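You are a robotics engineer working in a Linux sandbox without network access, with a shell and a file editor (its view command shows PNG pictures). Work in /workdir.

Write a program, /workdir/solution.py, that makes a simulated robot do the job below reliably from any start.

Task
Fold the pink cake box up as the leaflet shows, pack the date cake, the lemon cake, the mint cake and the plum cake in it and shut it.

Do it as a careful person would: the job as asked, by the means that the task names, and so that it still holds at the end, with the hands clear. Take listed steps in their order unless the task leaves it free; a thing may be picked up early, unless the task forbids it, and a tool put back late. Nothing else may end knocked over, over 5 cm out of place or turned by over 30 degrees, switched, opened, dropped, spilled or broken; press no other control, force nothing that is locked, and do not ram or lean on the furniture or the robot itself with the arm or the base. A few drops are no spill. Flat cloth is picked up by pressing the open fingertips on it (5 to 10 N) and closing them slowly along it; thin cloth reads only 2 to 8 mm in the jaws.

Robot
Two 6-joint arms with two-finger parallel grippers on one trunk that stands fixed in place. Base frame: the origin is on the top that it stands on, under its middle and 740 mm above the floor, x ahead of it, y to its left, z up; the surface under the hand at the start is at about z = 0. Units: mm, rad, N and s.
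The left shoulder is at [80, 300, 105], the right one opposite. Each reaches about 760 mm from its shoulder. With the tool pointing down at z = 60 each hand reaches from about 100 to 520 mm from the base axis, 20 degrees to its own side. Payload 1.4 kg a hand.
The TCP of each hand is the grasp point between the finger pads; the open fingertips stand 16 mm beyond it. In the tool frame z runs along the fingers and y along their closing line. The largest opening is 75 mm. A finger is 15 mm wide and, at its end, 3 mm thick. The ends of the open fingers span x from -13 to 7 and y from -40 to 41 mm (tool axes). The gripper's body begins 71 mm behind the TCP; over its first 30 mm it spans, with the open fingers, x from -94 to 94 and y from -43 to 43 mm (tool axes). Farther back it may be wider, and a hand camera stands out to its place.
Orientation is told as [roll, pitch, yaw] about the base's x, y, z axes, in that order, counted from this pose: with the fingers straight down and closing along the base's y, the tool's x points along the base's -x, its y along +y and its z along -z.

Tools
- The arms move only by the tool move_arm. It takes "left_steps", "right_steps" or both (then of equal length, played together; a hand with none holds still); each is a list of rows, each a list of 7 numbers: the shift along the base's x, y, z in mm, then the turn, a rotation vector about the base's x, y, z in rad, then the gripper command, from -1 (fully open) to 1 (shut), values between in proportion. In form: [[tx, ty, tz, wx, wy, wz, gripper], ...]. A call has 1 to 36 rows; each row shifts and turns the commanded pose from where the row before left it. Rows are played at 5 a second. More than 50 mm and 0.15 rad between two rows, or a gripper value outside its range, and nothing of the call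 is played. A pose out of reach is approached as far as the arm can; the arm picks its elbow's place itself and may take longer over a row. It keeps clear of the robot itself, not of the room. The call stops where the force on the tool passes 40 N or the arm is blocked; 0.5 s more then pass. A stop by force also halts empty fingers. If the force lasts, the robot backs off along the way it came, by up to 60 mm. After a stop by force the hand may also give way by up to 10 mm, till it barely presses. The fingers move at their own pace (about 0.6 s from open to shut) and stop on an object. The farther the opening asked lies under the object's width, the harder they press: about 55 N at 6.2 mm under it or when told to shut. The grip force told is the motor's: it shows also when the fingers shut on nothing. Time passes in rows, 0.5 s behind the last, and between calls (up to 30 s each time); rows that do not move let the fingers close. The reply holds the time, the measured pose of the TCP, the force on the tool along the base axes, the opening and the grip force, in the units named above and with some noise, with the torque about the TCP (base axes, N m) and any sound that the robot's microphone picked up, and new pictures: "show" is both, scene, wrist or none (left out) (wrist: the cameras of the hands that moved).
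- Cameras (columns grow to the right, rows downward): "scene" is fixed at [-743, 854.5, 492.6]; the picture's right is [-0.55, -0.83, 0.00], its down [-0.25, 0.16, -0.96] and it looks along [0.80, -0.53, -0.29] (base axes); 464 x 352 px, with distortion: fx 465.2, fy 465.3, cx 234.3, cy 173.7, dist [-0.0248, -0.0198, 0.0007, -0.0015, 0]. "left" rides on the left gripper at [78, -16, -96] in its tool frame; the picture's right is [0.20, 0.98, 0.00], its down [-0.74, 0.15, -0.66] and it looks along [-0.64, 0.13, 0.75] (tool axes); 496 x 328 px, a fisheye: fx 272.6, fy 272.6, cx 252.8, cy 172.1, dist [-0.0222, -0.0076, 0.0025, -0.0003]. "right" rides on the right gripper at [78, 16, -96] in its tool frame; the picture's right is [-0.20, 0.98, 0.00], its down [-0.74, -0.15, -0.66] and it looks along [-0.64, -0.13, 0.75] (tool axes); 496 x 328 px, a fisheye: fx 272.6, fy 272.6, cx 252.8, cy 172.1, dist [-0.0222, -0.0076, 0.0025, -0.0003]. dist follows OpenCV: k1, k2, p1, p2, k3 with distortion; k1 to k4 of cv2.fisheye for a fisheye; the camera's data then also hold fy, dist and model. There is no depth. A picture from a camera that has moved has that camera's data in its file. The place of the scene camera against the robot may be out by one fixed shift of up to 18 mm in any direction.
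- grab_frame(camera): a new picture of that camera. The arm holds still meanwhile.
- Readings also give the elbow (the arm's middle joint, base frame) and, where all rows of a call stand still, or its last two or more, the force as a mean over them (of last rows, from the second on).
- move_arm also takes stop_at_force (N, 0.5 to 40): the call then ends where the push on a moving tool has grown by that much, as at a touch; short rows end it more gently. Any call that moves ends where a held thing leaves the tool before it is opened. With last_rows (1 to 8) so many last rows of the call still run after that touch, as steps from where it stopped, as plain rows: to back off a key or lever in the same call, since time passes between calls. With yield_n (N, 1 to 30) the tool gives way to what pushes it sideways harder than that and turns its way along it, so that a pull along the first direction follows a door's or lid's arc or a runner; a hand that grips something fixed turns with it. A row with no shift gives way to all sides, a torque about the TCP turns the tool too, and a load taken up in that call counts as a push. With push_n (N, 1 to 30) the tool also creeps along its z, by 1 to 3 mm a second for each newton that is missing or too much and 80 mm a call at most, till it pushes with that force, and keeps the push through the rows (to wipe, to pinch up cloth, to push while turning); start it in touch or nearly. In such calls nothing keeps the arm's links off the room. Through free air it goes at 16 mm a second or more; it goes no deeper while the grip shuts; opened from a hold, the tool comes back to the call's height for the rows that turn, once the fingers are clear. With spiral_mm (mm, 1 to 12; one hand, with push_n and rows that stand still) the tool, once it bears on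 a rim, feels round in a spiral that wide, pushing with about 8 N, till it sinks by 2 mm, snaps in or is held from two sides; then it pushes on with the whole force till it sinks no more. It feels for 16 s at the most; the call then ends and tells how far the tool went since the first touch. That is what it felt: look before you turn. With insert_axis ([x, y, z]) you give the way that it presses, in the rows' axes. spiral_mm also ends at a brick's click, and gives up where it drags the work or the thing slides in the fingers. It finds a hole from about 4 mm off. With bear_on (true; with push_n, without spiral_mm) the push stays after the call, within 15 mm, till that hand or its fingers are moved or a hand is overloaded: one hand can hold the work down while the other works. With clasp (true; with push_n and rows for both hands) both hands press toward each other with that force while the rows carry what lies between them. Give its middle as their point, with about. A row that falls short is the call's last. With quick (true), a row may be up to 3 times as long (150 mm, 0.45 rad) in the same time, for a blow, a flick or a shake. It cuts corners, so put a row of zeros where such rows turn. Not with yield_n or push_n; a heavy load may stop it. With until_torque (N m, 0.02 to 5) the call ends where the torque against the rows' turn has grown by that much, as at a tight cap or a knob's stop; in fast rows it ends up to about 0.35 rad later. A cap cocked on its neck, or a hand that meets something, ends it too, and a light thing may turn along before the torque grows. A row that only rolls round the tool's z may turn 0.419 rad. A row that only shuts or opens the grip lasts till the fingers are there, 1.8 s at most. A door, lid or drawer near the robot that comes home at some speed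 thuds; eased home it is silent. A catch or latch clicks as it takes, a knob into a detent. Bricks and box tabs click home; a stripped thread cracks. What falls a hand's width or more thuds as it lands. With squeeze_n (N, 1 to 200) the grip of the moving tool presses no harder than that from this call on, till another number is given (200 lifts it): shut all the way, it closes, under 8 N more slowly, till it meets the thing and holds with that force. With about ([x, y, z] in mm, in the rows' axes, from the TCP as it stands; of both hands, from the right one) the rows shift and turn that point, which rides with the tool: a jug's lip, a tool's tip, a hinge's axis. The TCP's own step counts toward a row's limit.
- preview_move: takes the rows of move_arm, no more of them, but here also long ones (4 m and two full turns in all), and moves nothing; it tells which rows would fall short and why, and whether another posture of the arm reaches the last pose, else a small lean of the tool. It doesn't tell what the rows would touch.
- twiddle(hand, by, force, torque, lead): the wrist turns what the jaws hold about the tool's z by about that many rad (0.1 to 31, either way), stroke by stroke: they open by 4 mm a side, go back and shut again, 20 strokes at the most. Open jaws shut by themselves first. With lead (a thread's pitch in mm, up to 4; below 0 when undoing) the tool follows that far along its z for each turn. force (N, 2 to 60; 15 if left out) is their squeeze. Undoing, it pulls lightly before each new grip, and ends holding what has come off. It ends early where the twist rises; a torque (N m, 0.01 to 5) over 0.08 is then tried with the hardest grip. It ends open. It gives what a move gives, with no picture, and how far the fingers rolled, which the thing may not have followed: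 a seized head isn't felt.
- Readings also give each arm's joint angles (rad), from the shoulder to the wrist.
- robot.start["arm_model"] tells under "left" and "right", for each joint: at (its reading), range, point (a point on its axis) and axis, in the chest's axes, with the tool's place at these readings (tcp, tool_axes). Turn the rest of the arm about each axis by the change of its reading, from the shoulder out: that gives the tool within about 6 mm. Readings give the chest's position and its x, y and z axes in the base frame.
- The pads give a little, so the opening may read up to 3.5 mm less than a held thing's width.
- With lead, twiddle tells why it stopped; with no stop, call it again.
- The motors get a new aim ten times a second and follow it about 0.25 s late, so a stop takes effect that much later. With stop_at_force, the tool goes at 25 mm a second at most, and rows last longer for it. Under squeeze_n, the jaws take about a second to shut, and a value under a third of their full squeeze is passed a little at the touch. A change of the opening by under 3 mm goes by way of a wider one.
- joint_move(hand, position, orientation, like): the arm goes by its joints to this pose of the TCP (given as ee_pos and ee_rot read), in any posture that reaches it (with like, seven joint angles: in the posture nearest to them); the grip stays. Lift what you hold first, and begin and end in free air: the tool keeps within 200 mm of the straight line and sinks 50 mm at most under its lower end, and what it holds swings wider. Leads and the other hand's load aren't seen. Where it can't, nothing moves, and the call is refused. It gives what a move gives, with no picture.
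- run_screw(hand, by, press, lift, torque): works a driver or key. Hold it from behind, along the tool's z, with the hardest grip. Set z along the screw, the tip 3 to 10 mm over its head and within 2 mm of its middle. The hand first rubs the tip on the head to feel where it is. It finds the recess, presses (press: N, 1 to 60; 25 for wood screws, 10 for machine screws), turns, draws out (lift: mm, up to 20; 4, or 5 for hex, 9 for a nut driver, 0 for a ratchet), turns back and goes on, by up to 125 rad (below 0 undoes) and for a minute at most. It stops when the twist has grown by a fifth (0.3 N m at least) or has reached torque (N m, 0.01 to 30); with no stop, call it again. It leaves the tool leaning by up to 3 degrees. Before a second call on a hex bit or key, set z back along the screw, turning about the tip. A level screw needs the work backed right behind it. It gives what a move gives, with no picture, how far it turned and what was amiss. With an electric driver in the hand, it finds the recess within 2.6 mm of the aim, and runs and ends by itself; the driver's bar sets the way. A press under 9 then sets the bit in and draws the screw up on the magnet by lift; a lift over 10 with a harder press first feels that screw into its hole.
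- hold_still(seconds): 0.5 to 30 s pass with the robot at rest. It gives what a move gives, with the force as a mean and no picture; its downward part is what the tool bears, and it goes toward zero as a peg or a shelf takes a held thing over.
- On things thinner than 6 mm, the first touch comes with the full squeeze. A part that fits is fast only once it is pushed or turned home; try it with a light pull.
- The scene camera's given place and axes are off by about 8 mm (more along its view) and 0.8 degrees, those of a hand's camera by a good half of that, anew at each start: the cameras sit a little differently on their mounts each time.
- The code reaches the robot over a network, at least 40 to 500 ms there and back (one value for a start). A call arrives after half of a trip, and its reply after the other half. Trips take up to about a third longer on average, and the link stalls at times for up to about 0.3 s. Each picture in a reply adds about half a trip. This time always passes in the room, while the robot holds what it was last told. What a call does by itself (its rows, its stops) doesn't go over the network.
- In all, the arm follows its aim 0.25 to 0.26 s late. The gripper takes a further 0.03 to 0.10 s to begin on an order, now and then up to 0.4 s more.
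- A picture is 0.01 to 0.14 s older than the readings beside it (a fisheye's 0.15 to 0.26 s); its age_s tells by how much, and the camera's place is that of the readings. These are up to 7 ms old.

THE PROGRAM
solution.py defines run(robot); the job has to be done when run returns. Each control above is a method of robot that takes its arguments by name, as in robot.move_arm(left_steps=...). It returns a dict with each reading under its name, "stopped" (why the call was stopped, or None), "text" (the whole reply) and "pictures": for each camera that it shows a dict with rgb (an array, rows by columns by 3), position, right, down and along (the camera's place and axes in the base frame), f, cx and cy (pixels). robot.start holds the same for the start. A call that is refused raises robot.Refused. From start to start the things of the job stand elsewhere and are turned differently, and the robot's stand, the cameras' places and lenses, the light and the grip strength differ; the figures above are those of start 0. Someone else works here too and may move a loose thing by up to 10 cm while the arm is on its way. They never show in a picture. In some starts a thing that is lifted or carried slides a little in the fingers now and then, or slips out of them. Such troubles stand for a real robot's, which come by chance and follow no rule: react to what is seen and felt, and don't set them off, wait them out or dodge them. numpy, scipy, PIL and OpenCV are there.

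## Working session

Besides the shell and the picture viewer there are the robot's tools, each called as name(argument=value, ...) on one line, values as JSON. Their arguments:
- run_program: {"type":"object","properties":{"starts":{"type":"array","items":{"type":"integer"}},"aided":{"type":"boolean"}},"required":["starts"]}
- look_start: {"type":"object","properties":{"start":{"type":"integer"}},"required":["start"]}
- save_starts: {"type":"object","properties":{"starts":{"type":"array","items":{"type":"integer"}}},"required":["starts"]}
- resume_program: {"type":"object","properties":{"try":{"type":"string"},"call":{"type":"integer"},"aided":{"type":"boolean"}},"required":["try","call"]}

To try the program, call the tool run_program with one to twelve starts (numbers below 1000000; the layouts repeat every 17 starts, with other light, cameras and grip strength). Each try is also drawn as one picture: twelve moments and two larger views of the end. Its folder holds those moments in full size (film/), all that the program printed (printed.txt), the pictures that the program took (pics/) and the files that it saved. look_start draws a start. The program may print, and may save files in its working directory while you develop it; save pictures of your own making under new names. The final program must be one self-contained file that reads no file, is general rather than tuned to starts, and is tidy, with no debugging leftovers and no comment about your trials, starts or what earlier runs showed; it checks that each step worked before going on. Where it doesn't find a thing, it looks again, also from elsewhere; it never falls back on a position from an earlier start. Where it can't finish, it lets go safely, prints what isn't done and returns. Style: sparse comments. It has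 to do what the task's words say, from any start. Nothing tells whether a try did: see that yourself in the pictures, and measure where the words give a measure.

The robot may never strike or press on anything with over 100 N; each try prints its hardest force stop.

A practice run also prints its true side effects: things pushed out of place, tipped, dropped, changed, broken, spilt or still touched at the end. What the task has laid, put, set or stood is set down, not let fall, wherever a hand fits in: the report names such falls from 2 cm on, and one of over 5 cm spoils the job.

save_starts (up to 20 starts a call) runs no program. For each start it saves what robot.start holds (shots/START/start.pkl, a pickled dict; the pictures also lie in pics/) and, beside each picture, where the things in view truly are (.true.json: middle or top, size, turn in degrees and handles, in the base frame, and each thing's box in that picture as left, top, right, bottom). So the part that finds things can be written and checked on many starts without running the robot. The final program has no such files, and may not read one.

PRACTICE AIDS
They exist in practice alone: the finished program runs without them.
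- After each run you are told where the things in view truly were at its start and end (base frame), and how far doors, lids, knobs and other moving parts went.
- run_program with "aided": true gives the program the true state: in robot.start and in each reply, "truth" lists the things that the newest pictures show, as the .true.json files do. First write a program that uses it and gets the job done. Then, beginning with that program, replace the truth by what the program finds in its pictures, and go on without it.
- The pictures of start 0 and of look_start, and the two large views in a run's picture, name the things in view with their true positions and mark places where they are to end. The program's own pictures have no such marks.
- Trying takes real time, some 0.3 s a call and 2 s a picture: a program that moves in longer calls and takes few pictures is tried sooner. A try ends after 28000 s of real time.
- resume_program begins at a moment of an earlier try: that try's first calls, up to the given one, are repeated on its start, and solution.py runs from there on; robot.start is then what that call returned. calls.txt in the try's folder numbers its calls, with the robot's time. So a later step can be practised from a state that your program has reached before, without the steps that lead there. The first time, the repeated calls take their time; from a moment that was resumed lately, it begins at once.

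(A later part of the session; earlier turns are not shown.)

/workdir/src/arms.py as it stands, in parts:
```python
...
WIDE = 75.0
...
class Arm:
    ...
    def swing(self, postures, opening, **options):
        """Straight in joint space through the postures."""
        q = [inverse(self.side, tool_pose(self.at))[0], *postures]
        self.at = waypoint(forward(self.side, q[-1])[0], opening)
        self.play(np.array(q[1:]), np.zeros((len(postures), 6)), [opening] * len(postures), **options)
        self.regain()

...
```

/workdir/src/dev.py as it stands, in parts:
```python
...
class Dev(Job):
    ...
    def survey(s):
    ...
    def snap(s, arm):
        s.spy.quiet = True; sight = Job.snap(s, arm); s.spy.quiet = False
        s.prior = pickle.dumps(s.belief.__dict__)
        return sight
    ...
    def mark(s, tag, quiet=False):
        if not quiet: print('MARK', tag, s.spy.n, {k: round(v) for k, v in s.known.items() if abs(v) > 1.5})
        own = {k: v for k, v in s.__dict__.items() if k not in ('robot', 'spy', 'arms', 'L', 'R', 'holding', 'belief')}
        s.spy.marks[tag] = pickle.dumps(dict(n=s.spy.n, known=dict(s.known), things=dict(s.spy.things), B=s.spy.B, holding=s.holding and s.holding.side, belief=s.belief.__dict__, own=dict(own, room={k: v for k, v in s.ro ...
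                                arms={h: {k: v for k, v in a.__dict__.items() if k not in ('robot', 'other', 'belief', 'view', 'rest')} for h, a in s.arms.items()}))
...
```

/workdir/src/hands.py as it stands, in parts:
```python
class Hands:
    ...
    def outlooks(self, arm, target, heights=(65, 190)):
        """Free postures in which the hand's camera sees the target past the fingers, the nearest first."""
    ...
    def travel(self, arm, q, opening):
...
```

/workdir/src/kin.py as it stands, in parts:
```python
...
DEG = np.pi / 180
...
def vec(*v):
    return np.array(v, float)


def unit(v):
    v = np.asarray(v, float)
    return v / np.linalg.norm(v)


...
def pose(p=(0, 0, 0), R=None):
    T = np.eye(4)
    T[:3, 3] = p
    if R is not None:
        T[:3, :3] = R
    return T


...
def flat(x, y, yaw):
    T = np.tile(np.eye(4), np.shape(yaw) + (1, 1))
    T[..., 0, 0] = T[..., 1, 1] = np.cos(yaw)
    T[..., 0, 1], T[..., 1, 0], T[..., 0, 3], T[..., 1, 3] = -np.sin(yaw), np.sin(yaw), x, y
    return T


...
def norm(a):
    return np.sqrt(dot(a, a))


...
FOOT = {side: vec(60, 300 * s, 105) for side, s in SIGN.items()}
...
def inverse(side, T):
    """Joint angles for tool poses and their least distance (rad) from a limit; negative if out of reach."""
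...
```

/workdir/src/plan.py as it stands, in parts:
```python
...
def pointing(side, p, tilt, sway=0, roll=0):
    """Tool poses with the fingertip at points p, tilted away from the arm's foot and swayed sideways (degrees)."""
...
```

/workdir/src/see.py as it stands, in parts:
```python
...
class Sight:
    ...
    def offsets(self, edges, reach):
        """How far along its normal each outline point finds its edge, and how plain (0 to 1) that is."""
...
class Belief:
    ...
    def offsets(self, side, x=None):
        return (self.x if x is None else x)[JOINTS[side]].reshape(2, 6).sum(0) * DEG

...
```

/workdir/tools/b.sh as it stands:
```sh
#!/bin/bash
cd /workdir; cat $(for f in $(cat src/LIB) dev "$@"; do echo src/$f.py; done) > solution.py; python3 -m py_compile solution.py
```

```bash
cd /workdir && cat > src/t1.py <<'E'

def true_cakes(d):
    T = d.spy.things
    return {n: pose((T[n + ' cake']['centre'][2] - 11) * Z) @ flat(*T[n + ' cake']['centre'][:2], T[n + ' cake']['yaw'] * DEG) for n in ('date', 'lemon', 'mint', 'plum')}

def keep(d, arm, tag):
    sight = d.snap(arm)
    d.spy.log[-1]['keep'] = dict(tag=tag, side=arm.side, q=sight.q, seat=arm.seat, mount=arm.mount, range=sight.range, view=sight.view.__dict__, offsets=d.belief.offsets(arm.side), things=dict(d.spy.things))

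def main(d):
    d.spy.quiet = True
    first = {}
    for side, arm in d.arms.items():
        first[side] = arm.q[0]
        arm.swing([vec(arm.q[0], 0, 0.97, 1.5, np.pi / 2, 0)], WIDE)
    d.spy.grab_frame(camera='scene')
    for side, arm in d.arms.items():
        for turn, roll in (0, 1.75), (0, 0), (0.87, 0), (0.87, -1.75), (0, -1.75):
            arm.swing([vec(first[side] + turn, 0, 0.97, 1.5, np.pi / 2, roll)], WIDE)
            keep(d, arm, 'high')
    d.report = lambda *a: None
    d.survey()
    for name, T, z in ('leaflet', d.room.leaflet, 100), ('board', d.room.board, 20):
        for arm in d.L, d.R:
            q = d.outlooks(arm, T[:3, 3] + z * Z, (80, 260))
            if len(q):
                try: d.travel(arm, q[0], 75); keep(d, arm, name)
                except Trouble as e: print(e)
    for n in 'date', 'lemon', 'mint', 'plum':
        C = true_cakes(d)[n]
        arm = min(d.L, d.R, key=lambda a: norm(C[:3, 3] - FOOT[a.side]))
        for tilt in 0, 12, 22, 30, 36, 41, 46, 50, 58, 66, 74:
            q, m = inverse(arm.side, pointing(arm.side, C[:3, 3] + 70 * Z + unit(FOOT[arm.side] - C[:3, 3]) * (1, 1, 0) * tilt, tilt))
            if m > 0.05: break
        try: d.travel(arm, q, 75); keep(d, arm, n)
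        except Trouble as e: print(e)
    d.mark('end', True)
E
tools/b.sh t1
```

```text
(no output)
```

run_program(starts=[17,19,20,21,11,12,13,14,15,16], aided=true)

```text
start 17: the program ran to its end; ended at 79 s after 51 calls; force stops 0; side effects: none; picture: runs/109_start17/film.png
truly, at the start (base frame, mm): pink cake box middle [216.0, 151.0, 2.0], turned 114.0 degrees; date cake middle [523.0, 265.0, 20.0], turned -136.0 degrees; lemon cake middle [455.0, 206.0, 20.0], turned -140.0 degrees; mint cake middle [513.0, 138.0, 20.0], turned -136.0 degrees; plum cake middle [582.0, 196.0, 20.0], turned -148.0 degrees; pink cake box inner wall middle [366.0, 219.0, 2.0], turned to 0.0 degrees (shut 90.0, open 0.0); cake box leaflet middle [375.0, -181.0, 133.0], turned 167.0 degrees; pink cake box wall top middle [342.0, 208.0, 2.0], turned to -0.0 degrees (shut 90.0, open 0.0); pink cake box right front ear middle [275.0, 294.0, 2.0], turned to -0.0 degrees (shut 90.0, open 0.0); pink cake box front wall middle [317.0, 197.0, 2.0], turned to -0.0 degrees (shut 90.0, open 0.0); cake board middle [518.0, 201.0, 5.0], turned -140.0 degrees; pink cake box left front ear middle [362.0, 102.0, 2.0], turned to -0.0 degrees (shut 90.0, open 0.0); pink cake box right side middle [172.0, 248.0, 2.0], turned to 0.0 degrees (shut 90.0, open 0.0); pink cake box left side middle [259.0, 55.0, 2.0], turned to 0.0 degrees (shut 90.0, open 0.0); pink cake box right back ear middle [72.0, 202.0, 2.0], turned to 0.0 degrees (shut 90.0, open 0.0); pink cake box left back ear middle [159.0, 10.0, 2.0], turned to 0.0 degrees (shut 90.0, open 0.0)
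truly, at the end (base frame, mm): pink cake box middle [216.0, 151.0, 2.0], turned 114.0 degrees; date cake middle [523.0, 265.0, 20.0], turned -136.0 degrees; pink cake box inside top [214.0, 151.0, 3.0], turned 114.0 degrees; lemon cake middle [455.0, 206.0, 20.0], turned -140.0 degrees; mint cake middle [513.0, 138.0, 20.0], turned -136.0 degrees; plum cake middle [582.0, 196.0, 20.0], turned -148.0 degrees; cake board middle [518.0, 201.0, 5.0], turned -140.0 degrees; pink cake box left side middle [259.0, 55.0, 2.0], turned to 0.0 degrees (shut 90.0, open 0.0); pink cake box left front ear middle [362.0, 102.0, 2.0], turned to -0.0 degrees (shut 90.0, open 0.0); pink cake box left back ear middle [159.0, 10.0, 2.0], turned to 0.0 degrees (shut 90.0, open 0.0); pink cake box inner wall middle [366.0, 219.0, 2.0], turned to 0.0 degrees (shut 90.0, open 0.0); pink cake box wall top middle [342.0, 208.0, 2.0], turned to -0.0 degrees (shut 90.0, open 0.0); cake box leaflet middle [378.0, -177.0, 133.0], turned 168.0 degrees; pink cake box front wall middle [317.0, 197.0, 2.0], turned to -0.0 degrees (shut 90.0, open 0.0); pink cake box back wall middle [115.0, 106.0, 2.0], turned to -0.0 degrees (shut 90.0, open 0.0); pink cake box left lid wing middle [55.0, -26.0, 2.0], turned to 0.0 degrees (shut 90.0, open 0.0)
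truly, parts that move: pink cake box inner wall turns from 90 (shut) to 0 (open) degrees: 0 at the start, 0 to 0 on the way, 0 at the end; pink cake box wall top turns from 90 (shut) to 0 (open) degrees: -0 at the start, -0 to -0 on the way, -0 at the end; pink cake box right front ear turns from 90 (shut) to 0 (open) degrees: -0 at the start, -0 to -0 on the way, -0 at the end; pink cake box front wall turns from 90 (shut) to 0 (open) degrees: -0 at the start, -0 to -0 on the way, -0 at the end; pink cake box left front ear turns from 90 (shut) to 0 (open) degrees: -0 at the start, -0 to -0 on the way, -0 at the end; pink cake box right side turns from 90 (shut) to 0 (open) degrees: 0 at the start, 0 to 0 on the way, 0 at the end; pink cake box left side turns from 90 (shut) to 0 (open) degrees: 0 at the start, 0 to 0 on the way, 0 at the end; pink cake box right back ear turns from 90 (shut) to 0 (open) degrees: 0 at the start, 0 to 0 on the way, 0 at the end

start 19: the program ran to its end; ended at 86 s after 51 calls; force stops 0; side effects: none; picture: runs/109_start19/film.png
truly, at the start (base frame, mm): pink cake box middle [257.0, 213.0, 2.0], turned 95.0 degrees; date cake middle [646.0, 188.0, 20.0], turned -128.0 degrees; pink cake box inside top [255.0, 212.0, 3.0], turned 95.0 degrees; lemon cake middle [587.0, 121.0, 20.0], turned -132.0 degrees; mint cake middle [654.0, 61.0, 20.0], turned -128.0 degrees; plum cake middle [714.0, 129.0, 20.0], turned -140.0 degrees; pink cake box right front ear middle [359.0, 328.0, 2.0], turned to -0.0 degrees (shut 90.0, open 0.0); pink cake box wall top middle [394.0, 226.0, 2.0], turned to -0.0 degrees (shut 90.0, open 0.0); pink cake box inner wall middle [421.0, 228.0, 2.0], turned to 0.0 degrees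 (shut 90.0, open 0.0); pink cake box front wall middle [367.0, 223.0, 2.0], turned to -0.0 degrees (shut 90.0, open 0.0); pink cake box right side middle [247.0, 318.0, 2.0], turned to 0.0 degrees (shut 90.0, open 0.0); cake box leaflet middle [503.0, -147.0, 133.0], turned 176.0 degrees; pink cake box left front ear middle [379.0, 118.0, 2.0], turned to -0.0 degrees (shut 90.0, open 0.0); pink cake box left side middle [267.0, 107.0, 2.0], turned to 0.0 degrees (shut 90.0, open 0.0); pink cake box right back ear middle [137.0, 307.0, 2.0], turned to 0.0 degrees (shut 90.0, open 0.0); pink cake box back wall middle [147.0, 202.0, 2.0], turned to -0.0 degrees (shut 90.0, open 0.0)
truly, at the end (base frame, mm): pink cake box middle [246.0, 297.0, 2.0], turned 117.0 degrees; date cake middle [672.0, 197.0, 20.0], turned -127.0 degrees; pink cake box inside top [244.0, 296.0, 3.0], turned 117.0 degrees; lemon cake middle [613.0, 129.0, 20.0], turned -131.0 degrees; cake board middle [677.0, 134.0, 5.0], turned -131.0 degrees; cake box leaflet middle [799.0, 26.0, 42.0], turned 158.0 degrees; pink cake box left front ear middle [394.0, 253.0, 2.0], turned to 0.0 degrees (shut 90.0, open 0.0); pink cake box inner wall middle [393.0, 371.0, 2.0], turned to 0.0 degrees (shut 90.0, open 0.0); pink cake box wall top middle [369.0, 359.0, 2.0], turned to 0.0 degrees (shut 90.0, open 0.0); pink cake box front wall middle [345.0, 347.0, 2.0], turned to 0.0 degrees (shut 90.0, open 0.0); pink cake box left side middle [294.0, 202.0, 2.0], turned to -0.0 degrees (shut 90.0, open 0.0); pink cake box left back ear middle [195.0, 153.0, 2.0], turned to 0.0 degrees (shut 90.0, open 0.0)
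truly, parts that move: pink cake box right front ear turns from 90 (shut) to 0 (open) degrees: -0 at the start, -0 to -0 on the way, 0 at the end; pink cake box wall top turns from 90 (shut) to 0 (open) degrees: -0 at the start, -0 to -0 on the way, 0 at the end; pink cake box inner wall turns from 90 (shut) to 0 (open) degrees: 0 at the start, 0 to 0 on the way, 0 at the end; pink cake box front wall turns from 90 (shut) to 0 (open) degrees: -0 at the start, -0 to -0 on the way, 0 at the end; pink cake box right side turns from 90 (shut) to 0 (open) degrees: 0 at the start, 0 to 0 on the way, -0 at the end; pink cake box left front ear turns from 90 (shut) to 0 (open) degrees: -0 at the start, -0 to -0 on the way, 0 at the end; pink cake box left side turns from 90 (shut) to 0 (open) degrees: 0 at the start, 0 to 0 on the way, -0 at the end; pink cake box right back ear turns from 90 (shut) to 0 (open) degrees: 0 at the start, 0 to 0 on the way, 0 at the end

start 20: the program ran to its end; ended at 76 s after 47 calls; force stops 4, the hardest at 44 N; side effects: cake board tipped; cake board on the floor; tea cake on the floor; tea cake on the floor; tea cake on the floor; tea cake on the floor; picture: runs/109_start20/film.png
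truly, at the start (base frame, mm): pink cake box middle [346.0, -94.0, 2.0], turned 36.0 degrees; date cake middle [527.0, -320.0, 20.0], turned -72.0 degrees; pink cake box inside top [345.0, -92.0, 3.0], turned 36.0 degrees; lemon cake middle [549.0, -407.0, 20.0], turned -76.0 degrees; mint cake middle [636.0, -386.0, 20.0], turned -72.0 degrees; plum cake middle [615.0, -299.0, 20.0], turned -84.0 degrees; pink cake box right lid wing middle [295.0, 140.0, 2.0], turned to 0.0 degrees (shut 90.0, open 0.0); cake box leaflet middle [311.0, -592.0, 133.0], turned 129.0 degrees; pink cake box right back ear middle [367.0, 57.0, 2.0], turned to 0.0 degrees (shut 90.0, open 0.0); pink cake box lid flap middle [160.0, 163.0, 2.0], turned to 0.0 degrees (shut 90.0, open 0.0); pink cake box lid middle [219.0, 81.0, 2.0], turned to -0.0 degrees (shut 90.0, open 0.0); pink cake box back wall middle [281.0, -4.0, 2.0], turned to -0.0 degrees (shut 90.0, open 0.0); pink cake box right side middle [432.0, -32.0, 2.0], turned to 0.0 degrees (shut 90.0, open 0.0); pink cake box left lid wing middle [140.0, 28.0, 2.0], turned to 0.0 degrees (shut 90.0, open 0.0); pink cake box left back ear middle [196.0, -66.0, 2.0], turned to 0.0 degrees (shut 90.0, open 0.0); pink cake box right front ear middle [497.0, -123.0, 2.0], turned to -0.0 degrees (shut 90.0, open 0.0)
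truly, at the end (base frame, mm): pink cake box middle [352.0, -49.0, 2.0], turned 45.0 degrees; date cake middle [989.0, 43.0, -729.0], turned 14.0 degrees; pink cake box inside top [351.0, -47.0, 3.0], turned 45.0 degrees; lemon cake middle [951.0, -121.0, -729.0], turned -12.0 degrees; mint cake middle [862.0, -299.0, -729.0], turned -45.0 degrees; plum cake middle [871.0, -184.0, -729.0], turned -14.0 degrees; pink cake box left side middle [277.0, -123.0, 2.0], turned to 0.0 degrees (shut 90.0, open 0.0); pink cake box left back ear middle [200.0, -44.0, 2.0], turned to 0.0 degrees (shut 90.0, open 0.0); pink cake box back wall middle [275.0, 30.0, 2.0], turned to 0.0 degrees (shut 90.0, open 0.0); pink cake box left front ear middle [356.0, -203.0, 2.0], turned to 0.0 degrees (shut 90.0, open 0.0); pink cake box front wall middle [430.0, -127.0, 2.0], turned to 0.0 degrees (shut 90.0, open 0.0); pink cake box wall top middle [449.0, -147.0, 2.0], turned to -0.0 degrees (shut 90.0, open 0.0); cake box leaflet middle [773.0, -209.0, -285.0], turned 156.0 degrees; pink cake box right side middle [428.0, 26.0, 2.0], turned to -0.0 degrees (shut 90.0, open 0.0); pink cake box inner wall middle [468.0, -166.0, 2.0], turned to -0.1 degrees (shut 90.0, open 0.0); pink cake box left lid wing middle [130.0, 40.0, 2.0], turned to 0.0 degrees (shut 90.0, open 0.0)
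truly, parts that move: pink cake box right lid wing turns from 90 (shut) to 0 (open) degrees: 0 at the start, 0 to 0 on the way, 0 at the end; pink cake box right back ear turns from 90 (shut) to 0 (open) degrees: 0 at the start, 0 to 0 on the way, 0 at the end; pink cake box lid flap turns from 90 (shut) to 0 (open) degrees: 0 at the start, 0 to 0 on the way, 0 at the end; pink cake box lid turns from 90 (shut) to 0 (open) degrees: -0 at the start, -0 to -0 on the way, -0 at the end; pink cake box back wall turns from 90 (shut) to 0 (open) degrees: -0 at the start, -0 to -0 on the way, 0 at the end; pink cake box right side turns from 90 (shut) to 0 (open) degrees: 0 at the start, 0 to 0 on the way, -0 at the end; pink cake box left lid wing turns from 90 (shut) to 0 (open) degrees: 0 at the start, 0 to 0 on the way, 0 at the end; pink cake box left back ear turns from 90 (shut) to 0 (open) degrees: 0 at the start, 0 to 0 on the way, 0 at the end

start 21: the program ran to its end; ended at 98 s after 51 calls; force stops 0; side effects: none; picture: runs/109_start21/film.png
truly, at the start (base frame, mm): pink cake box middle [244.0, 221.0, 2.0], turned 113.0 degrees; date cake middle [619.0, 128.0, 20.0], turned -176.0 degrees; pink cake box inside top [243.0, 221.0, 3.0], turned 113.0 degrees; lemon cake middle [529.0, 128.0, 20.0], turned 180.0 degrees; mint cake middle [529.0, 38.0, 20.0], turned -176.0 degrees; plum cake middle [619.0, 38.0, 20.0], turned 172.0 degrees; pink cake box inner wall middle [396.0, 286.0, 2.0], turned to 0.0 degrees (shut 90.0, open 0.0); pink cake box wall top middle [371.0, 276.0, 2.0], turned to -0.0 degrees (shut 90.0, open 0.0); pink cake box front wall middle [346.0, 265.0, 2.0], turned to -0.0 degrees (shut 90.0, open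 0.0); pink cake box right front ear middle [306.0, 363.0, 2.0], turned to -0.0 degrees (shut 90.0, open 0.0); pink cake box left front ear middle [389.0, 169.0, 2.0], turned to -0.0 degrees (shut 90.0, open 0.0); pink cake box right side middle [203.0, 319.0, 2.0], turned to 0.0 degrees (shut 90.0, open 0.0); pink cake box left side middle [286.0, 124.0, 2.0], turned to 0.0 degrees (shut 90.0, open 0.0); cake box leaflet middle [605.0, -155.0, 133.0], turned 177.0 degrees; cake board middle [574.0, 83.0, 5.0], turned 180.0 degrees; pink cake box back wall middle [142.0, 178.0, 2.0], turned to -0.0 degrees (shut 90.0, open 0.0)
truly, at the end (base frame, mm): pink cake box middle [244.0, 221.0, 2.0], turned 113.0 degrees; date cake middle [619.0, 128.0, 20.0], turned -176.0 degrees; pink cake box inside top [243.0, 221.0, 3.0], turned 113.0 degrees; lemon cake middle [529.0, 128.0, 20.0], turned 180.0 degrees; mint cake middle [529.0, 38.0, 20.0], turned -176.0 degrees; plum cake middle [619.0, 38.0, 20.0], turned 172.0 degrees; cake board middle [574.0, 83.0, 5.0], turned 180.0 degrees; cake box leaflet middle [578.0, -126.0, 133.0], turned 165.0 degrees; pink cake box left front ear middle [389.0, 169.0, 2.0], turned to -0.0 degrees (shut 90.0, open 0.0); pink cake box left side middle [286.0, 124.0, 2.0], turned to 0.0 degrees (shut 90.0, open 0.0); pink cake box left back ear middle [184.0, 81.0, 2.0], turned to 0.0 degrees (shut 90.0, open 0.0); pink cake box inner wall middle [396.0, 286.0, 2.0], turned to 0.0 degrees (shut 90.0, open 0.0); pink cake box wall top middle [371.0, 276.0, 2.0], turned to -0.0 degrees (shut 90.0, open 0.0); pink cake box left lid wing middle [80.0, 47.0, 2.0], turned to 0.0 degrees (shut 90.0, open 0.0); pink cake box front wall middle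 [346.0, 265.0, 2.0], turned to -0.0 degrees (shut 90.0, open 0.0); pink cake box back wall middle [142.0, 178.0, 2.0], turned to -0.0 degrees (shut 90.0, open 0.0)
truly, parts that move: pink cake box inner wall turns from 90 (shut) to 0 (open) degrees: 0 at the start, 0 to 0 on the way, 0 at the end; pink cake box wall top turns from 90 (shut) to 0 (open) degrees: -0 at the start, -0 to -0 on the way, -0 at the end; pink cake box front wall turns from 90 (shut) to 0 (open) degrees: -0 at the start, -0 to -0 on the way, -0 at the end; pink cake box right front ear turns from 90 (shut) to 0 (open) degrees: -0 at the start, -0 to -0 on the way, -0 at the end; pink cake box left front ear turns from 90 (shut) to 0 (open) degrees: -0 at the start, -0 to -0 on the way, -0 at the end; pink cake box right side turns from 90 (shut) to 0 (open) degrees: 0 at the start, 0 to 0 on the way, 0 at the end; pink cake box left side turns from 90 (shut) to 0 (open) degrees: 0 at the start, 0 to 0 on the way, 0 at the end; pink cake box back wall turns from 90 (shut) to 0 (open) degrees: -0 at the start, -0 to -0 on the way, -0 at the end

start 11: the program ran to its end; ended at 90 s after 52 calls; force stops 0; side effects: cake board was pushed out of place; cake box leaflet is still touched; picture: runs/109_start11/film.png
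truly, at the start (base frame, mm): pink cake box middle [267.0, 225.0, 2.0], turned 101.0 degrees; date cake middle [712.0, 123.0, 20.0], turned 78.0 degrees; pink cake box inside top [265.0, 225.0, 3.0], turned 101.0 degrees; lemon cake middle [737.0, 210.0, 20.0], turned 74.0 degrees; mint cake middle [650.0, 235.0, 20.0], turned 78.0 degrees; plum cake middle [625.0, 149.0, 20.0], turned 66.0 degrees; pink cake box wall top middle [402.0, 251.0, 2.0], turned to -0.0 degrees (shut 90.0, open 0.0); pink cake box inner wall middle [429.0, 256.0, 2.0], turned to 0.0 degrees (shut 90.0, open 0.0); pink cake box front wall middle [375.0, 246.0, 2.0], turned to -0.0 degrees (shut 90.0, open 0.0); pink cake box right front ear middle [357.0, 350.0, 2.0], turned to -0.0 degrees (shut 90.0, open 0.0); pink cake box left front ear middle [397.0, 143.0, 2.0], turned to -0.0 degrees (shut 90.0, open 0.0); pink cake box right side middle [247.0, 329.0, 2.0], turned to 0.0 degrees (shut 90.0, open 0.0); cake box leaflet middle [533.0, -152.0, 133.0], turned -170.0 degrees; pink cake box left side middle [286.0, 122.0, 2.0], turned to 0.0 degrees (shut 90.0, open 0.0); pink cake box back wall middle [158.0, 205.0, 2.0], turned to -0.0 degrees (shut 90.0, open 0.0); pink cake box right back ear middle [139.0, 308.0, 2.0], turned to 0.0 degrees (shut 90.0, open 0.0)
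truly, at the end (base frame, mm): pink cake box middle [227.0, 334.0, 2.0], turned 126.0 degrees; pink cake box inside top [225.0, 333.0, 3.0], turned 126.0 degrees; lemon cake middle [757.0, 251.0, 20.0], turned 67.0 degrees; mint cake middle [674.0, 285.0, 20.0], turned 72.0 degrees; cake board middle [700.0, 228.0, 5.0], turned 67.0 degrees; cake box leaflet middle [668.0, 77.0, 44.0], turned 96.0 degrees; pink cake box left front ear middle [380.0, 314.0, 2.0], turned to 0.0 degrees (shut 90.0, open 0.0); pink cake box inner wall middle [361.0, 430.0, 2.0], turned to 0.0 degrees (shut 90.0, open 0.0); pink cake box left side middle [288.0, 248.0, 2.0], turned to -0.0 degrees (shut 90.0, open 0.0); pink cake box wall top middle [339.0, 414.0, 2.0], turned to 0.1 degrees (shut 90.0, open 0.0); pink cake box front wall middle [317.0, 398.0, 2.0], turned to -0.0 degrees (shut 90.0, open 0.0); pink cake box left back ear middle [199.0, 184.0, 2.0], turned to 0.1 degrees (shut 90.0, open 0.0)
truly, parts that move: pink cake box wall top turns from 90 (shut) to 0 (open) degrees: -0 at the start, -0 to 0.1 on the way, 0.1 at the end; pink cake box inner wall turns from 90 (shut) to 0 (open) degrees: 0 at the start, 0 to 0 on the way, 0 at the end; pink cake box front wall turns from 90 (shut) to 0 (open) degrees: -0 at the start, -0 to -0 on the way, -0 at the end; pink cake box right front ear turns from 90 (shut) to 0 (open) degrees: -0 at the start, -0 to -0 on the way, -0 at the end; pink cake box left front ear turns from 90 (shut) to 0 (open) degrees: -0 at the start, -0 to -0 on the way, 0 at the end; pink cake box right side turns from 90 (shut) to 0 (open) degrees: 0 at the start, 0 to 0 on the way, 0 at the end; pink cake box left side turns from 90 (shut) to 0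 (open) degrees: 0 at the start, 0 to 0 on the way, -0 at the end; pink cake box back wall turns from 90 (shut) to 0 (open) degrees: -0 at the start, -0 to -0 on the way, -0 at the end

start 12: the program ran to its end; ended at 92 s after 52 calls; force stops 1, the hardest at 40 N; side effects: none; picture: runs/109_start12/film.png
truly, at the start (base frame, mm): pink cake box middle [307.0, 170.0, 2.0], turned 53.0 degrees; date cake middle [594.0, 312.0, 20.0], turned -103.0 degrees; pink cake box inside top [305.0, 171.0, 3.0], turned 53.0 degrees; lemon cake middle [567.0, 226.0, 20.0], turned -107.0 degrees; mint cake middle [653.0, 199.0, 20.0], turned -103.0 degrees; plum cake middle [680.0, 285.0, 20.0], turned -115.0 degrees; pink cake box right side middle [371.0, 254.0, 2.0], turned to 0.0 degrees (shut 90.0, open 0.0); pink cake box right back ear middle [283.0, 321.0, 2.0], turned to 0.0 degrees (shut 90.0, open 0.0); pink cake box right front ear middle [460.0, 186.0, 2.0], turned to -0.0 degrees (shut 90.0, open 0.0); cake box leaflet middle [559.0, -163.0, 133.0], turned 174.0 degrees; pink cake box back wall middle [219.0, 237.0, 2.0], turned to -0.0 degrees (shut 90.0, open 0.0); pink cake box front wall middle [395.0, 103.0, 2.0], turned to -0.0 degrees (shut 90.0, open 0.0); pink cake box wall top middle [417.0, 87.0, 2.0], turned to -0.0 degrees (shut 90.0, open 0.0); pink cake box right lid wing middle [190.0, 379.0, 2.0], turned to 0.0 degrees (shut 90.0, open 0.0); pink cake box inner wall middle [438.0, 70.0, 2.0], turned to 0.0 degrees (shut 90.0, open 0.0); cake board middle [623.0, 256.0, 5.0], turned -107.0 degrees
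truly, at the end (base frame, mm): pink cake box middle [276.0, 300.0, 2.0], turned 73.0 degrees; date cake middle [594.0, 312.0, 20.0], turned -103.0 degrees; pink cake box inside top [274.0, 300.0, 3.0], turned 73.0 degrees; lemon cake middle [567.0, 226.0, 20.0], turned -107.0 degrees; mint cake middle [653.0, 199.0, 20.0], turned -103.0 degrees; plum cake middle [680.0, 285.0, 20.0], turned -115.0 degrees; cake board middle [623.0, 256.0, 5.0], turned -107.0 degrees; cake box leaflet middle [433.0, -110.0, 133.0], turned 163.0 degrees; pink cake box inner wall middle [434.0, 252.0, 2.0], turned to 0.0 degrees (shut 90.0, open 0.0); pink cake box wall top middle [408.0, 260.0, 2.0], turned to 0.0 degrees (shut 90.0, open 0.0); pink cake box right front ear middle [414.0, 368.0, 2.0], turned to 0.0 degrees (shut 90.0, open 0.0); pink cake box front wall middle [382.0, 268.0, 2.0], turned to -0.0 degrees (shut 90.0, open 0.0); pink cake box left front ear middle [353.0, 166.0, 2.0], turned to 0.1 degrees (shut 90.0, open 0.0); pink cake box left side middle [245.0, 199.0, 2.0], turned to 0.0 degrees (shut 90.0, open 0.0); pink cake box right side middle [306.0, 401.0, 2.0], turned to 0.0 degrees (shut 90.0, open 0.0); pink cake box left back ear middle [140.0, 231.0, 2.0], turned to 0.0 degrees (shut 90.0, open 0.0)
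truly, parts that move: pink cake box right side turns from 90 (shut) to 0 (open) degrees: 0 at the start, 0 to 0 on the way, 0 at the end; pink cake box right back ear turns from 90 (shut) to 0 (open) degrees: 0 at the start, 0 to 0.1 on the way, 0.1 at the end; pink cake box right front ear turns from 90 (shut) to 0 (open) degrees: -0 at the start, -0 to -0 on the way, 0 at the end; pink cake box back wall turns from 90 (shut) to 0 (open) degrees: -0 at the start, -0 to -0 on the way, -0 at the end; pink cake box front wall turns from 90 (shut) to 0 (open) degrees: -0 at the start, -0 to -0 on the way, -0 at the end; pink cake box wall top turns from 90 (shut) to 0 (open) degrees: -0 at the start, -0 to -0 on the way, 0 at the end; pink cake box right lid wing turns from 90 (shut) to 0 (open) degrees: 0 at the start, 0 to 0 on the way, 0 at the end; pink cake box inner wall turns from 90 (shut) to 0 (open) degrees: 0 at the start, 0 to 0 on the way, 0 at the end

start 13: the program ran to its end; ended at 84 s after 51 calls; force stops 0; side effects: none; picture: runs/109_start13/film.png
truly, at the start (base frame, mm): pink cake box middle [282.0, -128.0, 2.0], turned 26.0 degrees; date cake middle [620.0, -426.0, 20.0], turned -172.0 degrees; pink cake box inside top [281.0, -127.0, 3.0], turned 26.0 degrees; lemon cake middle [530.0, -432.0, 20.0], turned -176.0 degrees; mint cake middle [537.0, -522.0, 20.0], turned -172.0 degrees; plum cake middle [626.0, -516.0, 20.0], turned 176.0 degrees; pink cake box inner wall middle [355.0, -276.0, 2.0], turned to 0.0 degrees (shut 90.0, open 0.0); pink cake box wall top middle [343.0, -252.0, 2.0], turned to -0.0 degrees (shut 90.0, open 0.0); pink cake box front wall middle [331.0, -227.0, 2.0], turned to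 -0.0 degrees (shut 90.0, open 0.0); pink cake box right front ear middle [427.0, -182.0, 2.0], turned to -0.0 degrees (shut 90.0, open 0.0); pink cake box left front ear middle [238.0, -276.0, 2.0], turned to -0.0 degrees (shut 90.0, open 0.0); pink cake box right side middle [377.0, -81.0, 2.0], turned to 0.0 degrees (shut 90.0, open 0.0); pink cake box right lid wing middle [270.0, 111.0, 2.0], turned to 0.0 degrees (shut 90.0, open 0.0); pink cake box left side middle [187.0, -175.0, 2.0], turned to 0.0 degrees (shut 90.0, open 0.0); cake board middle [578.0, -474.0, 5.0], turned -176.0 degrees; pink cake box right back ear middle [327.0, 18.0, 2.0], turned to 0.0 degrees (shut 90.0, open 0.0)
truly, at the end (base frame, mm): pink cake box middle [282.0, -128.0, 2.0], turned 26.0 degrees; date cake middle [620.0, -426.0, 20.0], turned -172.0 degrees; pink cake box inside top [281.0, -127.0, 3.0], turned 26.0 degrees; lemon cake middle [530.0, -432.0, 20.0], turned -176.0 degrees; mint cake middle [537.0, -522.0, 20.0], turned -172.0 degrees; plum cake middle [626.0, -516.0, 20.0], turned 176.0 degrees; cake board middle [578.0, -474.0, 5.0], turned -176.0 degrees; pink cake box front wall middle [331.0, -227.0, 2.0], turned to -0.0 degrees (shut 90.0, open 0.0); pink cake box wall top middle [343.0, -252.0, 2.0], turned to -0.0 degrees (shut 90.0, open 0.0); pink cake box inner wall middle [355.0, -276.0, 2.0], turned to 0.0 degrees (shut 90.0, open 0.0); pink cake box left front ear middle [238.0, -276.0, 2.0], turned to -0.0 degrees (shut 90.0, open 0.0); pink cake box right front ear middle [427.0, -182.0, 2.0], turned to -0.0 degrees (shut 90.0, open 0.0); pink cake box left side middle [187.0, -175.0, 2.0], turned to 0.0 degrees (shut 90.0, open 0.0); pink cake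 box right side middle [377.0, -81.0, 2.0], turned to 0.0 degrees (shut 90.0, open 0.0); pink cake box back wall middle [233.0, -29.0, 2.0], turned to -0.0 degrees (shut 90.0, open 0.0); pink cake box left back ear middle [139.0, -76.0, 2.0], turned to 0.0 degrees (shut 90.0, open 0.0)
truly, parts that move: pink cake box inner wall turns from 90 (shut) to 0 (open) degrees: 0 at the start, 0 to 0 on the way, 0 at the end; pink cake box wall top turns from 90 (shut) to 0 (open) degrees: -0 at the start, -0 to -0 on the way, -0 at the end; pink cake box front wall turns from 90 (shut) to 0 (open) degrees: -0 at the start, -0 to -0 on the way, -0 at the end; pink cake box right front ear turns from 90 (shut) to 0 (open) degrees: -0 at the start, -0 to -0 on the way, -0 at the end; pink cake box left front ear turns from 90 (shut) to 0 (open) degrees: -0 at the start, -0 to -0 on the way, -0 at the end; pink cake box right side turns from 90 (shut) to 0 (open) degrees: 0 at the start, 0 to 0 on the way, 0 at the end; pink cake box right lid wing turns from 90 (shut) to 0 (open) degrees: 0 at the start, 0 to 0 on the way, 0 at the end; pink cake box left side turns from 90 (shut) to 0 (open) degrees: 0 at the start, 0 to 0 on the way, 0 at the end

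start 14: the program ran to its end; ended at 86 s after 52 calls; force stops 0; side effects: none; picture: runs/109_start14/film.png
truly, at the start (base frame, mm): pink cake box middle [296.0, 135.0, 2.0], turned 127.0 degrees; date cake middle [734.0, 243.0, 20.0], turned 161.0 degrees; pink cake box inside top [294.0, 134.0, 3.0], turned 127.0 degrees; lemon cake middle [651.0, 278.0, 20.0], turned 157.0 degrees; mint cake middle [616.0, 195.0, 20.0], turned 161.0 degrees; plum cake middle [699.0, 160.0, 20.0], turned 149.0 degrees; pink cake box inner wall middle [428.0, 234.0, 2.0], turned to 0.0 degrees (shut 90.0, open 0.0); pink cake box right front ear middle [322.0, 287.0, 2.0], turned to -0.0 degrees (shut 90.0, open 0.0); pink cake box wall top middle [406.0, 218.0, 2.0], turned to -0.0 degrees (shut 90.0, open 0.0); pink cake box front wall middle [384.0, 202.0, 2.0], turned to -0.0 degrees (shut 90.0, open 0.0); pink cake box right side middle [232.0, 220.0, 2.0], turned to 0.0 degrees (shut 90.0, open 0.0); pink cake box left front ear middle [449.0, 118.0, 2.0], turned to -0.0 degrees (shut 90.0, open 0.0); cake box leaflet middle [608.0, -163.0, 133.0], turned -170.0 degrees; pink cake box left side middle [359.0, 51.0, 2.0], turned to 0.0 degrees (shut 90.0, open 0.0); cake board middle [675.0, 219.0, 5.0], turned 157.0 degrees; pink cake box right back ear middle [144.0, 153.0, 2.0], turned to 0.0 degrees (shut 90.0, open 0.0)
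truly, at the end (base frame, mm): pink cake box middle [266.0, 182.0, 2.0], turned 140.0 degrees; date cake middle [734.0, 243.0, 20.0], turned 161.0 degrees; pink cake box inside top [265.0, 181.0, 3.0], turned 140.0 degrees; lemon cake middle [651.0, 278.0, 20.0], turned 157.0 degrees; mint cake middle [616.0, 195.0, 20.0], turned 161.0 degrees; plum cake middle [699.0, 160.0, 20.0], turned 149.0 degrees; cake box leaflet middle [597.0, 21.0, 133.0], turned 165.0 degrees; cake board middle [675.0, 219.0, 5.0], turned 157.0 degrees; pink cake box left back ear middle [277.0, 30.0, 2.0], turned to 0.0 degrees (shut 90.0, open 0.0); pink cake box left front ear middle [419.0, 201.0, 2.0], turned to 0.0 degrees (shut 90.0, open 0.0); pink cake box left side middle [347.0, 115.0, 2.0], turned to -0.0 degrees (shut 90.0, open 0.0); pink cake box left lid wing middle [199.0, -48.0, 2.0], turned to 0.0 degrees (shut 90.0, open 0.0); pink cake box back wall middle [195.0, 97.0, 2.0], turned to -0.0 degrees (shut 90.0, open 0.0); pink cake box inner wall middle [371.0, 309.0, 2.0], turned to 0.0 degrees (shut 90.0, open 0.0); pink cake box lid middle [128.0, 16.0, 2.0], turned to 0.0 degrees (shut 90.0, open 0.0); pink cake box wall top middle [354.0, 289.0, 2.0], turned to 0.0 degrees (shut 90.0, open 0.0)
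truly, parts that move: pink cake box inner wall turns from 90 (shut) to 0 (open) degrees: 0 at the start, 0 to 0 on the way, 0 at the end; pink cake box right front ear turns from 90 (shut) to 0 (open) degrees: -0 at the start, -0 to -0 on the way, 0 at the end; pink cake box wall top turns from 90 (shut) to 0 (open) degrees: -0 at the start, -0 to -0 on the way, 0 at the end; pink cake box front wall turns from 90 (shut) to 0 (open) degrees: -0 at the start, -0 to -0 on the way, -0 at the end; pink cake box right side turns from 90 (shut) to 0 (open) degrees: 0 at the start, 0 to 0 on the way, 0 at the end; pink cake box left front ear turns from 90 (shut) to 0 (open) degrees: -0 at the start, -0 to -0 on the way, 0 at the end; pink cake box left side turns from 90 (shut) to 0 (open) degrees: 0 at the start, 0 to 0 on the way, -0 at the end; pink cake box right back ear turns from 90 (shut) to 0 (open) degrees: 0 at the start, 0 to 0 on the way, 0 at the end

start 15: the program ran to its end; ended at 91 s after 51 calls; force stops 0; side effects: none; picture: runs/109_start15/film.png
truly, at the start (base frame, mm): pink cake box middle [299.0, 209.0, 2.0], turned 99.0 degrees; date cake middle [778.0, 272.0, 20.0], turned -173.0 degrees; pink cake box inside top [298.0, 209.0, 3.0], turned 99.0 degrees; lemon cake middle [688.0, 267.0, 20.0], turned -177.0 degrees; mint cake middle [692.0, 177.0, 20.0], turned -173.0 degrees; plum cake middle [782.0, 182.0, 20.0], turned 175.0 degrees; pink cake box right front ear middle [394.0, 331.0, 2.0], turned to -0.0 degrees (shut 90.0, open 0.0); pink cake box front wall middle [409.0, 226.0, 2.0], turned to -0.0 degrees (shut 90.0, open 0.0); pink cake box wall top middle [436.0, 231.0, 2.0], turned to -0.0 degrees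 (shut 90.0, open 0.0); pink cake box inner wall middle [462.0, 235.0, 2.0], turned to 0.0 degrees (shut 90.0, open 0.0); pink cake box right side middle [283.0, 313.0, 2.0], turned to 0.0 degrees (shut 90.0, open 0.0); pink cake box left front ear middle [427.0, 122.0, 2.0], turned to -0.0 degrees (shut 90.0, open 0.0); pink cake box left side middle [316.0, 105.0, 2.0], turned to 0.0 degrees (shut 90.0, open 0.0); pink cake box right back ear middle [174.0, 296.0, 2.0], turned to 0.0 degrees (shut 90.0, open 0.0); pink cake box back wall middle [190.0, 191.0, 2.0], turned to -0.0 degrees (shut 90.0, open 0.0); pink cake box left back ear middle [207.0, 87.0, 2.0], turned to 0.0 degrees (shut 90.0, open 0.0)
truly, at the end (base frame, mm): pink cake box middle [299.0, 209.0, 2.0], turned 99.0 degrees; date cake middle [778.0, 272.0, 20.0], turned -173.0 degrees; pink cake box inside top [298.0, 209.0, 3.0], turned 99.0 degrees; lemon cake middle [688.0, 267.0, 20.0], turned -177.0 degrees; mint cake middle [692.0, 177.0, 20.0], turned -173.0 degrees; plum cake middle [782.0, 182.0, 20.0], turned 175.0 degrees; cake board middle [735.0, 225.0, 5.0], turned -177.0 degrees; pink cake box left front ear middle [427.0, 122.0, 2.0], turned to -0.0 degrees (shut 90.0, open 0.0); pink cake box left side middle [316.0, 105.0, 2.0], turned to 0.0 degrees (shut 90.0, open 0.0); pink cake box inner wall middle [462.0, 235.0, 2.0], turned to 0.0 degrees (shut 90.0, open 0.0); cake box leaflet middle [675.0, -134.0, 133.0], turned 174.0 degrees; pink cake box wall top middle [436.0, 231.0, 2.0], turned to -0.0 degrees (shut 90.0, open 0.0); pink cake box front wall middle [409.0, 226.0, 2.0], turned to -0.0 degrees (shut 90.0, open 0.0); pink cake box left back ear middle [207.0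, 87.0, 2.0], turned to 0.0 degrees (shut 90.0, open 0.0); pink cake box right front ear middle [394.0, 331.0, 2.0], turned to -0.0 degrees (shut 90.0, open 0.0); pink cake box back wall middle [190.0, 191.0, 2.0], turned to -0.0 degrees (shut 90.0, open 0.0)
truly, parts that move: pink cake box right front ear turns from 90 (shut) to 0 (open) degrees: -0 at the start, -0 to -0 on the way, -0 at the end; pink cake box front wall turns from 90 (shut) to 0 (open) degrees: -0 at the start, -0 to -0 on the way, -0 at the end; pink cake box wall top turns from 90 (shut) to 0 (open) degrees: -0 at the start, -0 to -0 on the way, -0 at the end; pink cake box inner wall turns from 90 (shut) to 0 (open) degrees: 0 at the start, 0 to 0 on the way, 0 at the end; pink cake box right side turns from 90 (shut) to 0 (open) degrees: 0 at the start, 0 to 0 on the way, 0 at the end; pink cake box left front ear turns from 90 (shut) to 0 (open) degrees: -0 at the start, -0 to -0 on the way, -0 at the end; pink cake box left side turns from 90 (shut) to 0 (open) degrees: 0 at the start, 0 to 0 on the way, 0 at the end; pink cake box right back ear turns from 90 (shut) to 0 (open) degrees: 0 at the start, 0 to 0 on the way, 0 at the end

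start 16: the program ran to its end; ended at 87 s after 52 calls; force stops 1, the hardest at 40 N; side effects: none; picture: runs/109_start16/film.png
truly, at the start (base frame, mm): pink cake box middle [359.0, 147.0, 2.0], turned 102.0 degrees; date cake middle [735.0, 186.0, 20.0], turned -138.0 degrees; pink cake box inside top [357.0, 147.0, 3.0], turned 102.0 degrees; lemon cake middle [664.0, 131.0, 20.0], turned -142.0 degrees; mint cake middle [719.0, 60.0, 20.0], turned -138.0 degrees; plum cake middle [790.0, 115.0, 20.0], turned -150.0 degrees; pink cake box right front ear middle [447.0, 273.0, 2.0], turned to -0.0 degrees (shut 90.0, open 0.0); pink cake box right side middle [337.0, 251.0, 2.0], turned to 0.0 degrees (shut 90.0, open 0.0); pink cake box front wall middle [467.0, 169.0, 2.0], turned to -0.0 degrees (shut 90.0, open 0.0); pink cake box wall top middle [494.0, 175.0, 2.0], turned to -0.0 degrees (shut 90.0, open 0.0); pink cake box inner wall middle [520.0, 180.0, 2.0], turned to 0.0 degrees (shut 90.0, open 0.0); pink cake box right back ear middle [229.0, 228.0, 2.0], turned to 0.0 degrees (shut 90.0, open 0.0); cake box leaflet middle [597.0, -164.0, 133.0], turned 173.0 degrees; pink cake box back wall middle [250.0, 125.0, 2.0], turned to -0.0 degrees (shut 90.0, open 0.0); pink cake box left front ear middle [490.0, 66.0, 2.0], turned to -0.0 degrees (shut 90.0, open 0.0); pink cake box left side middle [380.0, 43.0, 2.0], turned to 0.0 degrees (shut 90.0, open 0.0)
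truly, at the end (base frame, mm): pink cake box middle [359.0, 147.0, 2.0], turned 102.0 degrees; date cake middle [735.0, 186.0, 20.0], turned -138.0 degrees; pink cake box inside top [357.0, 147.0, 3.0], turned 102.0 degrees; lemon cake middle [664.0, 131.0, 20.0], turned -142.0 degrees; mint cake middle [719.0, 60.0, 20.0], turned -138.0 degrees; plum cake middle [790.0, 115.0, 20.0], turned -150.0 degrees; cake board middle [727.0, 123.0, 5.0], turned -142.0 degrees; pink cake box inner wall middle [520.0, 180.0, 2.0], turned to 0.0 degrees (shut 90.0, open 0.0); cake box leaflet middle [598.0, -161.0, 133.0], turned 173.0 degrees; pink cake box wall top middle [494.0, 175.0, 2.0], turned to -0.0 degrees (shut 90.0, open 0.0); pink cake box left side middle [380.0, 43.0, 2.0], turned to 0.0 degrees (shut 90.0, open 0.0); pink cake box left front ear middle [490.0, 66.0, 2.0], turned to -0.0 degrees (shut 90.0, open 0.0); pink cake box front wall middle [467.0, 169.0, 2.0], turned to -0.0 degrees (shut 90.0, open 0.0); pink cake box left back ear middle [272.0, 22.0, 2.0], turned to 0.0 degrees (shut 90.0, open 0.0); pink cake box right front ear middle [447.0, 273.0, 2.0], turned to -0.0 degrees (shut 90.0, open 0.0); pink cake box back wall middle [250.0, 125.0, 2.0], turned to -0.0 degrees (shut 90.0, open 0.0)
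truly, parts that move: pink cake box right front ear turns from 90 (shut) to 0 (open) degrees: -0 at the start, -0 to -0 on the way, -0 at the end; pink cake box right side turns from 90 (shut) to 0 (open) degrees: 0 at the start, 0 to 0 on the way, 0 at the end; pink cake box front wall turns from 90 (shut) to 0 (open) degrees: -0 at the start, -0 to -0 on the way, -0 at the end; pink cake box wall top turns from 90 (shut) to 0 (open) degrees: -0 at the start, -0 to -0 on the way, -0 at the end; pink cake box inner wall turns from 90 (shut) to 0 (open) degrees: 0 at the start, 0 to 0 on the way, 0 at the end; pink cake box right back ear turns from 90 (shut) to 0 (open) degrees: 0 at the start, 0 to 0 on the way, 0 at the end; pink cake box back wall turns from 90 (shut) to 0 (open) degrees: -0 at the start, -0 to -0 on the way, -0 at the end; pink cake box left front ear turns from 90 (shut) to 0 (open) degrees: -0 at the start, -0 to -0 on the way, -0 at the end
```

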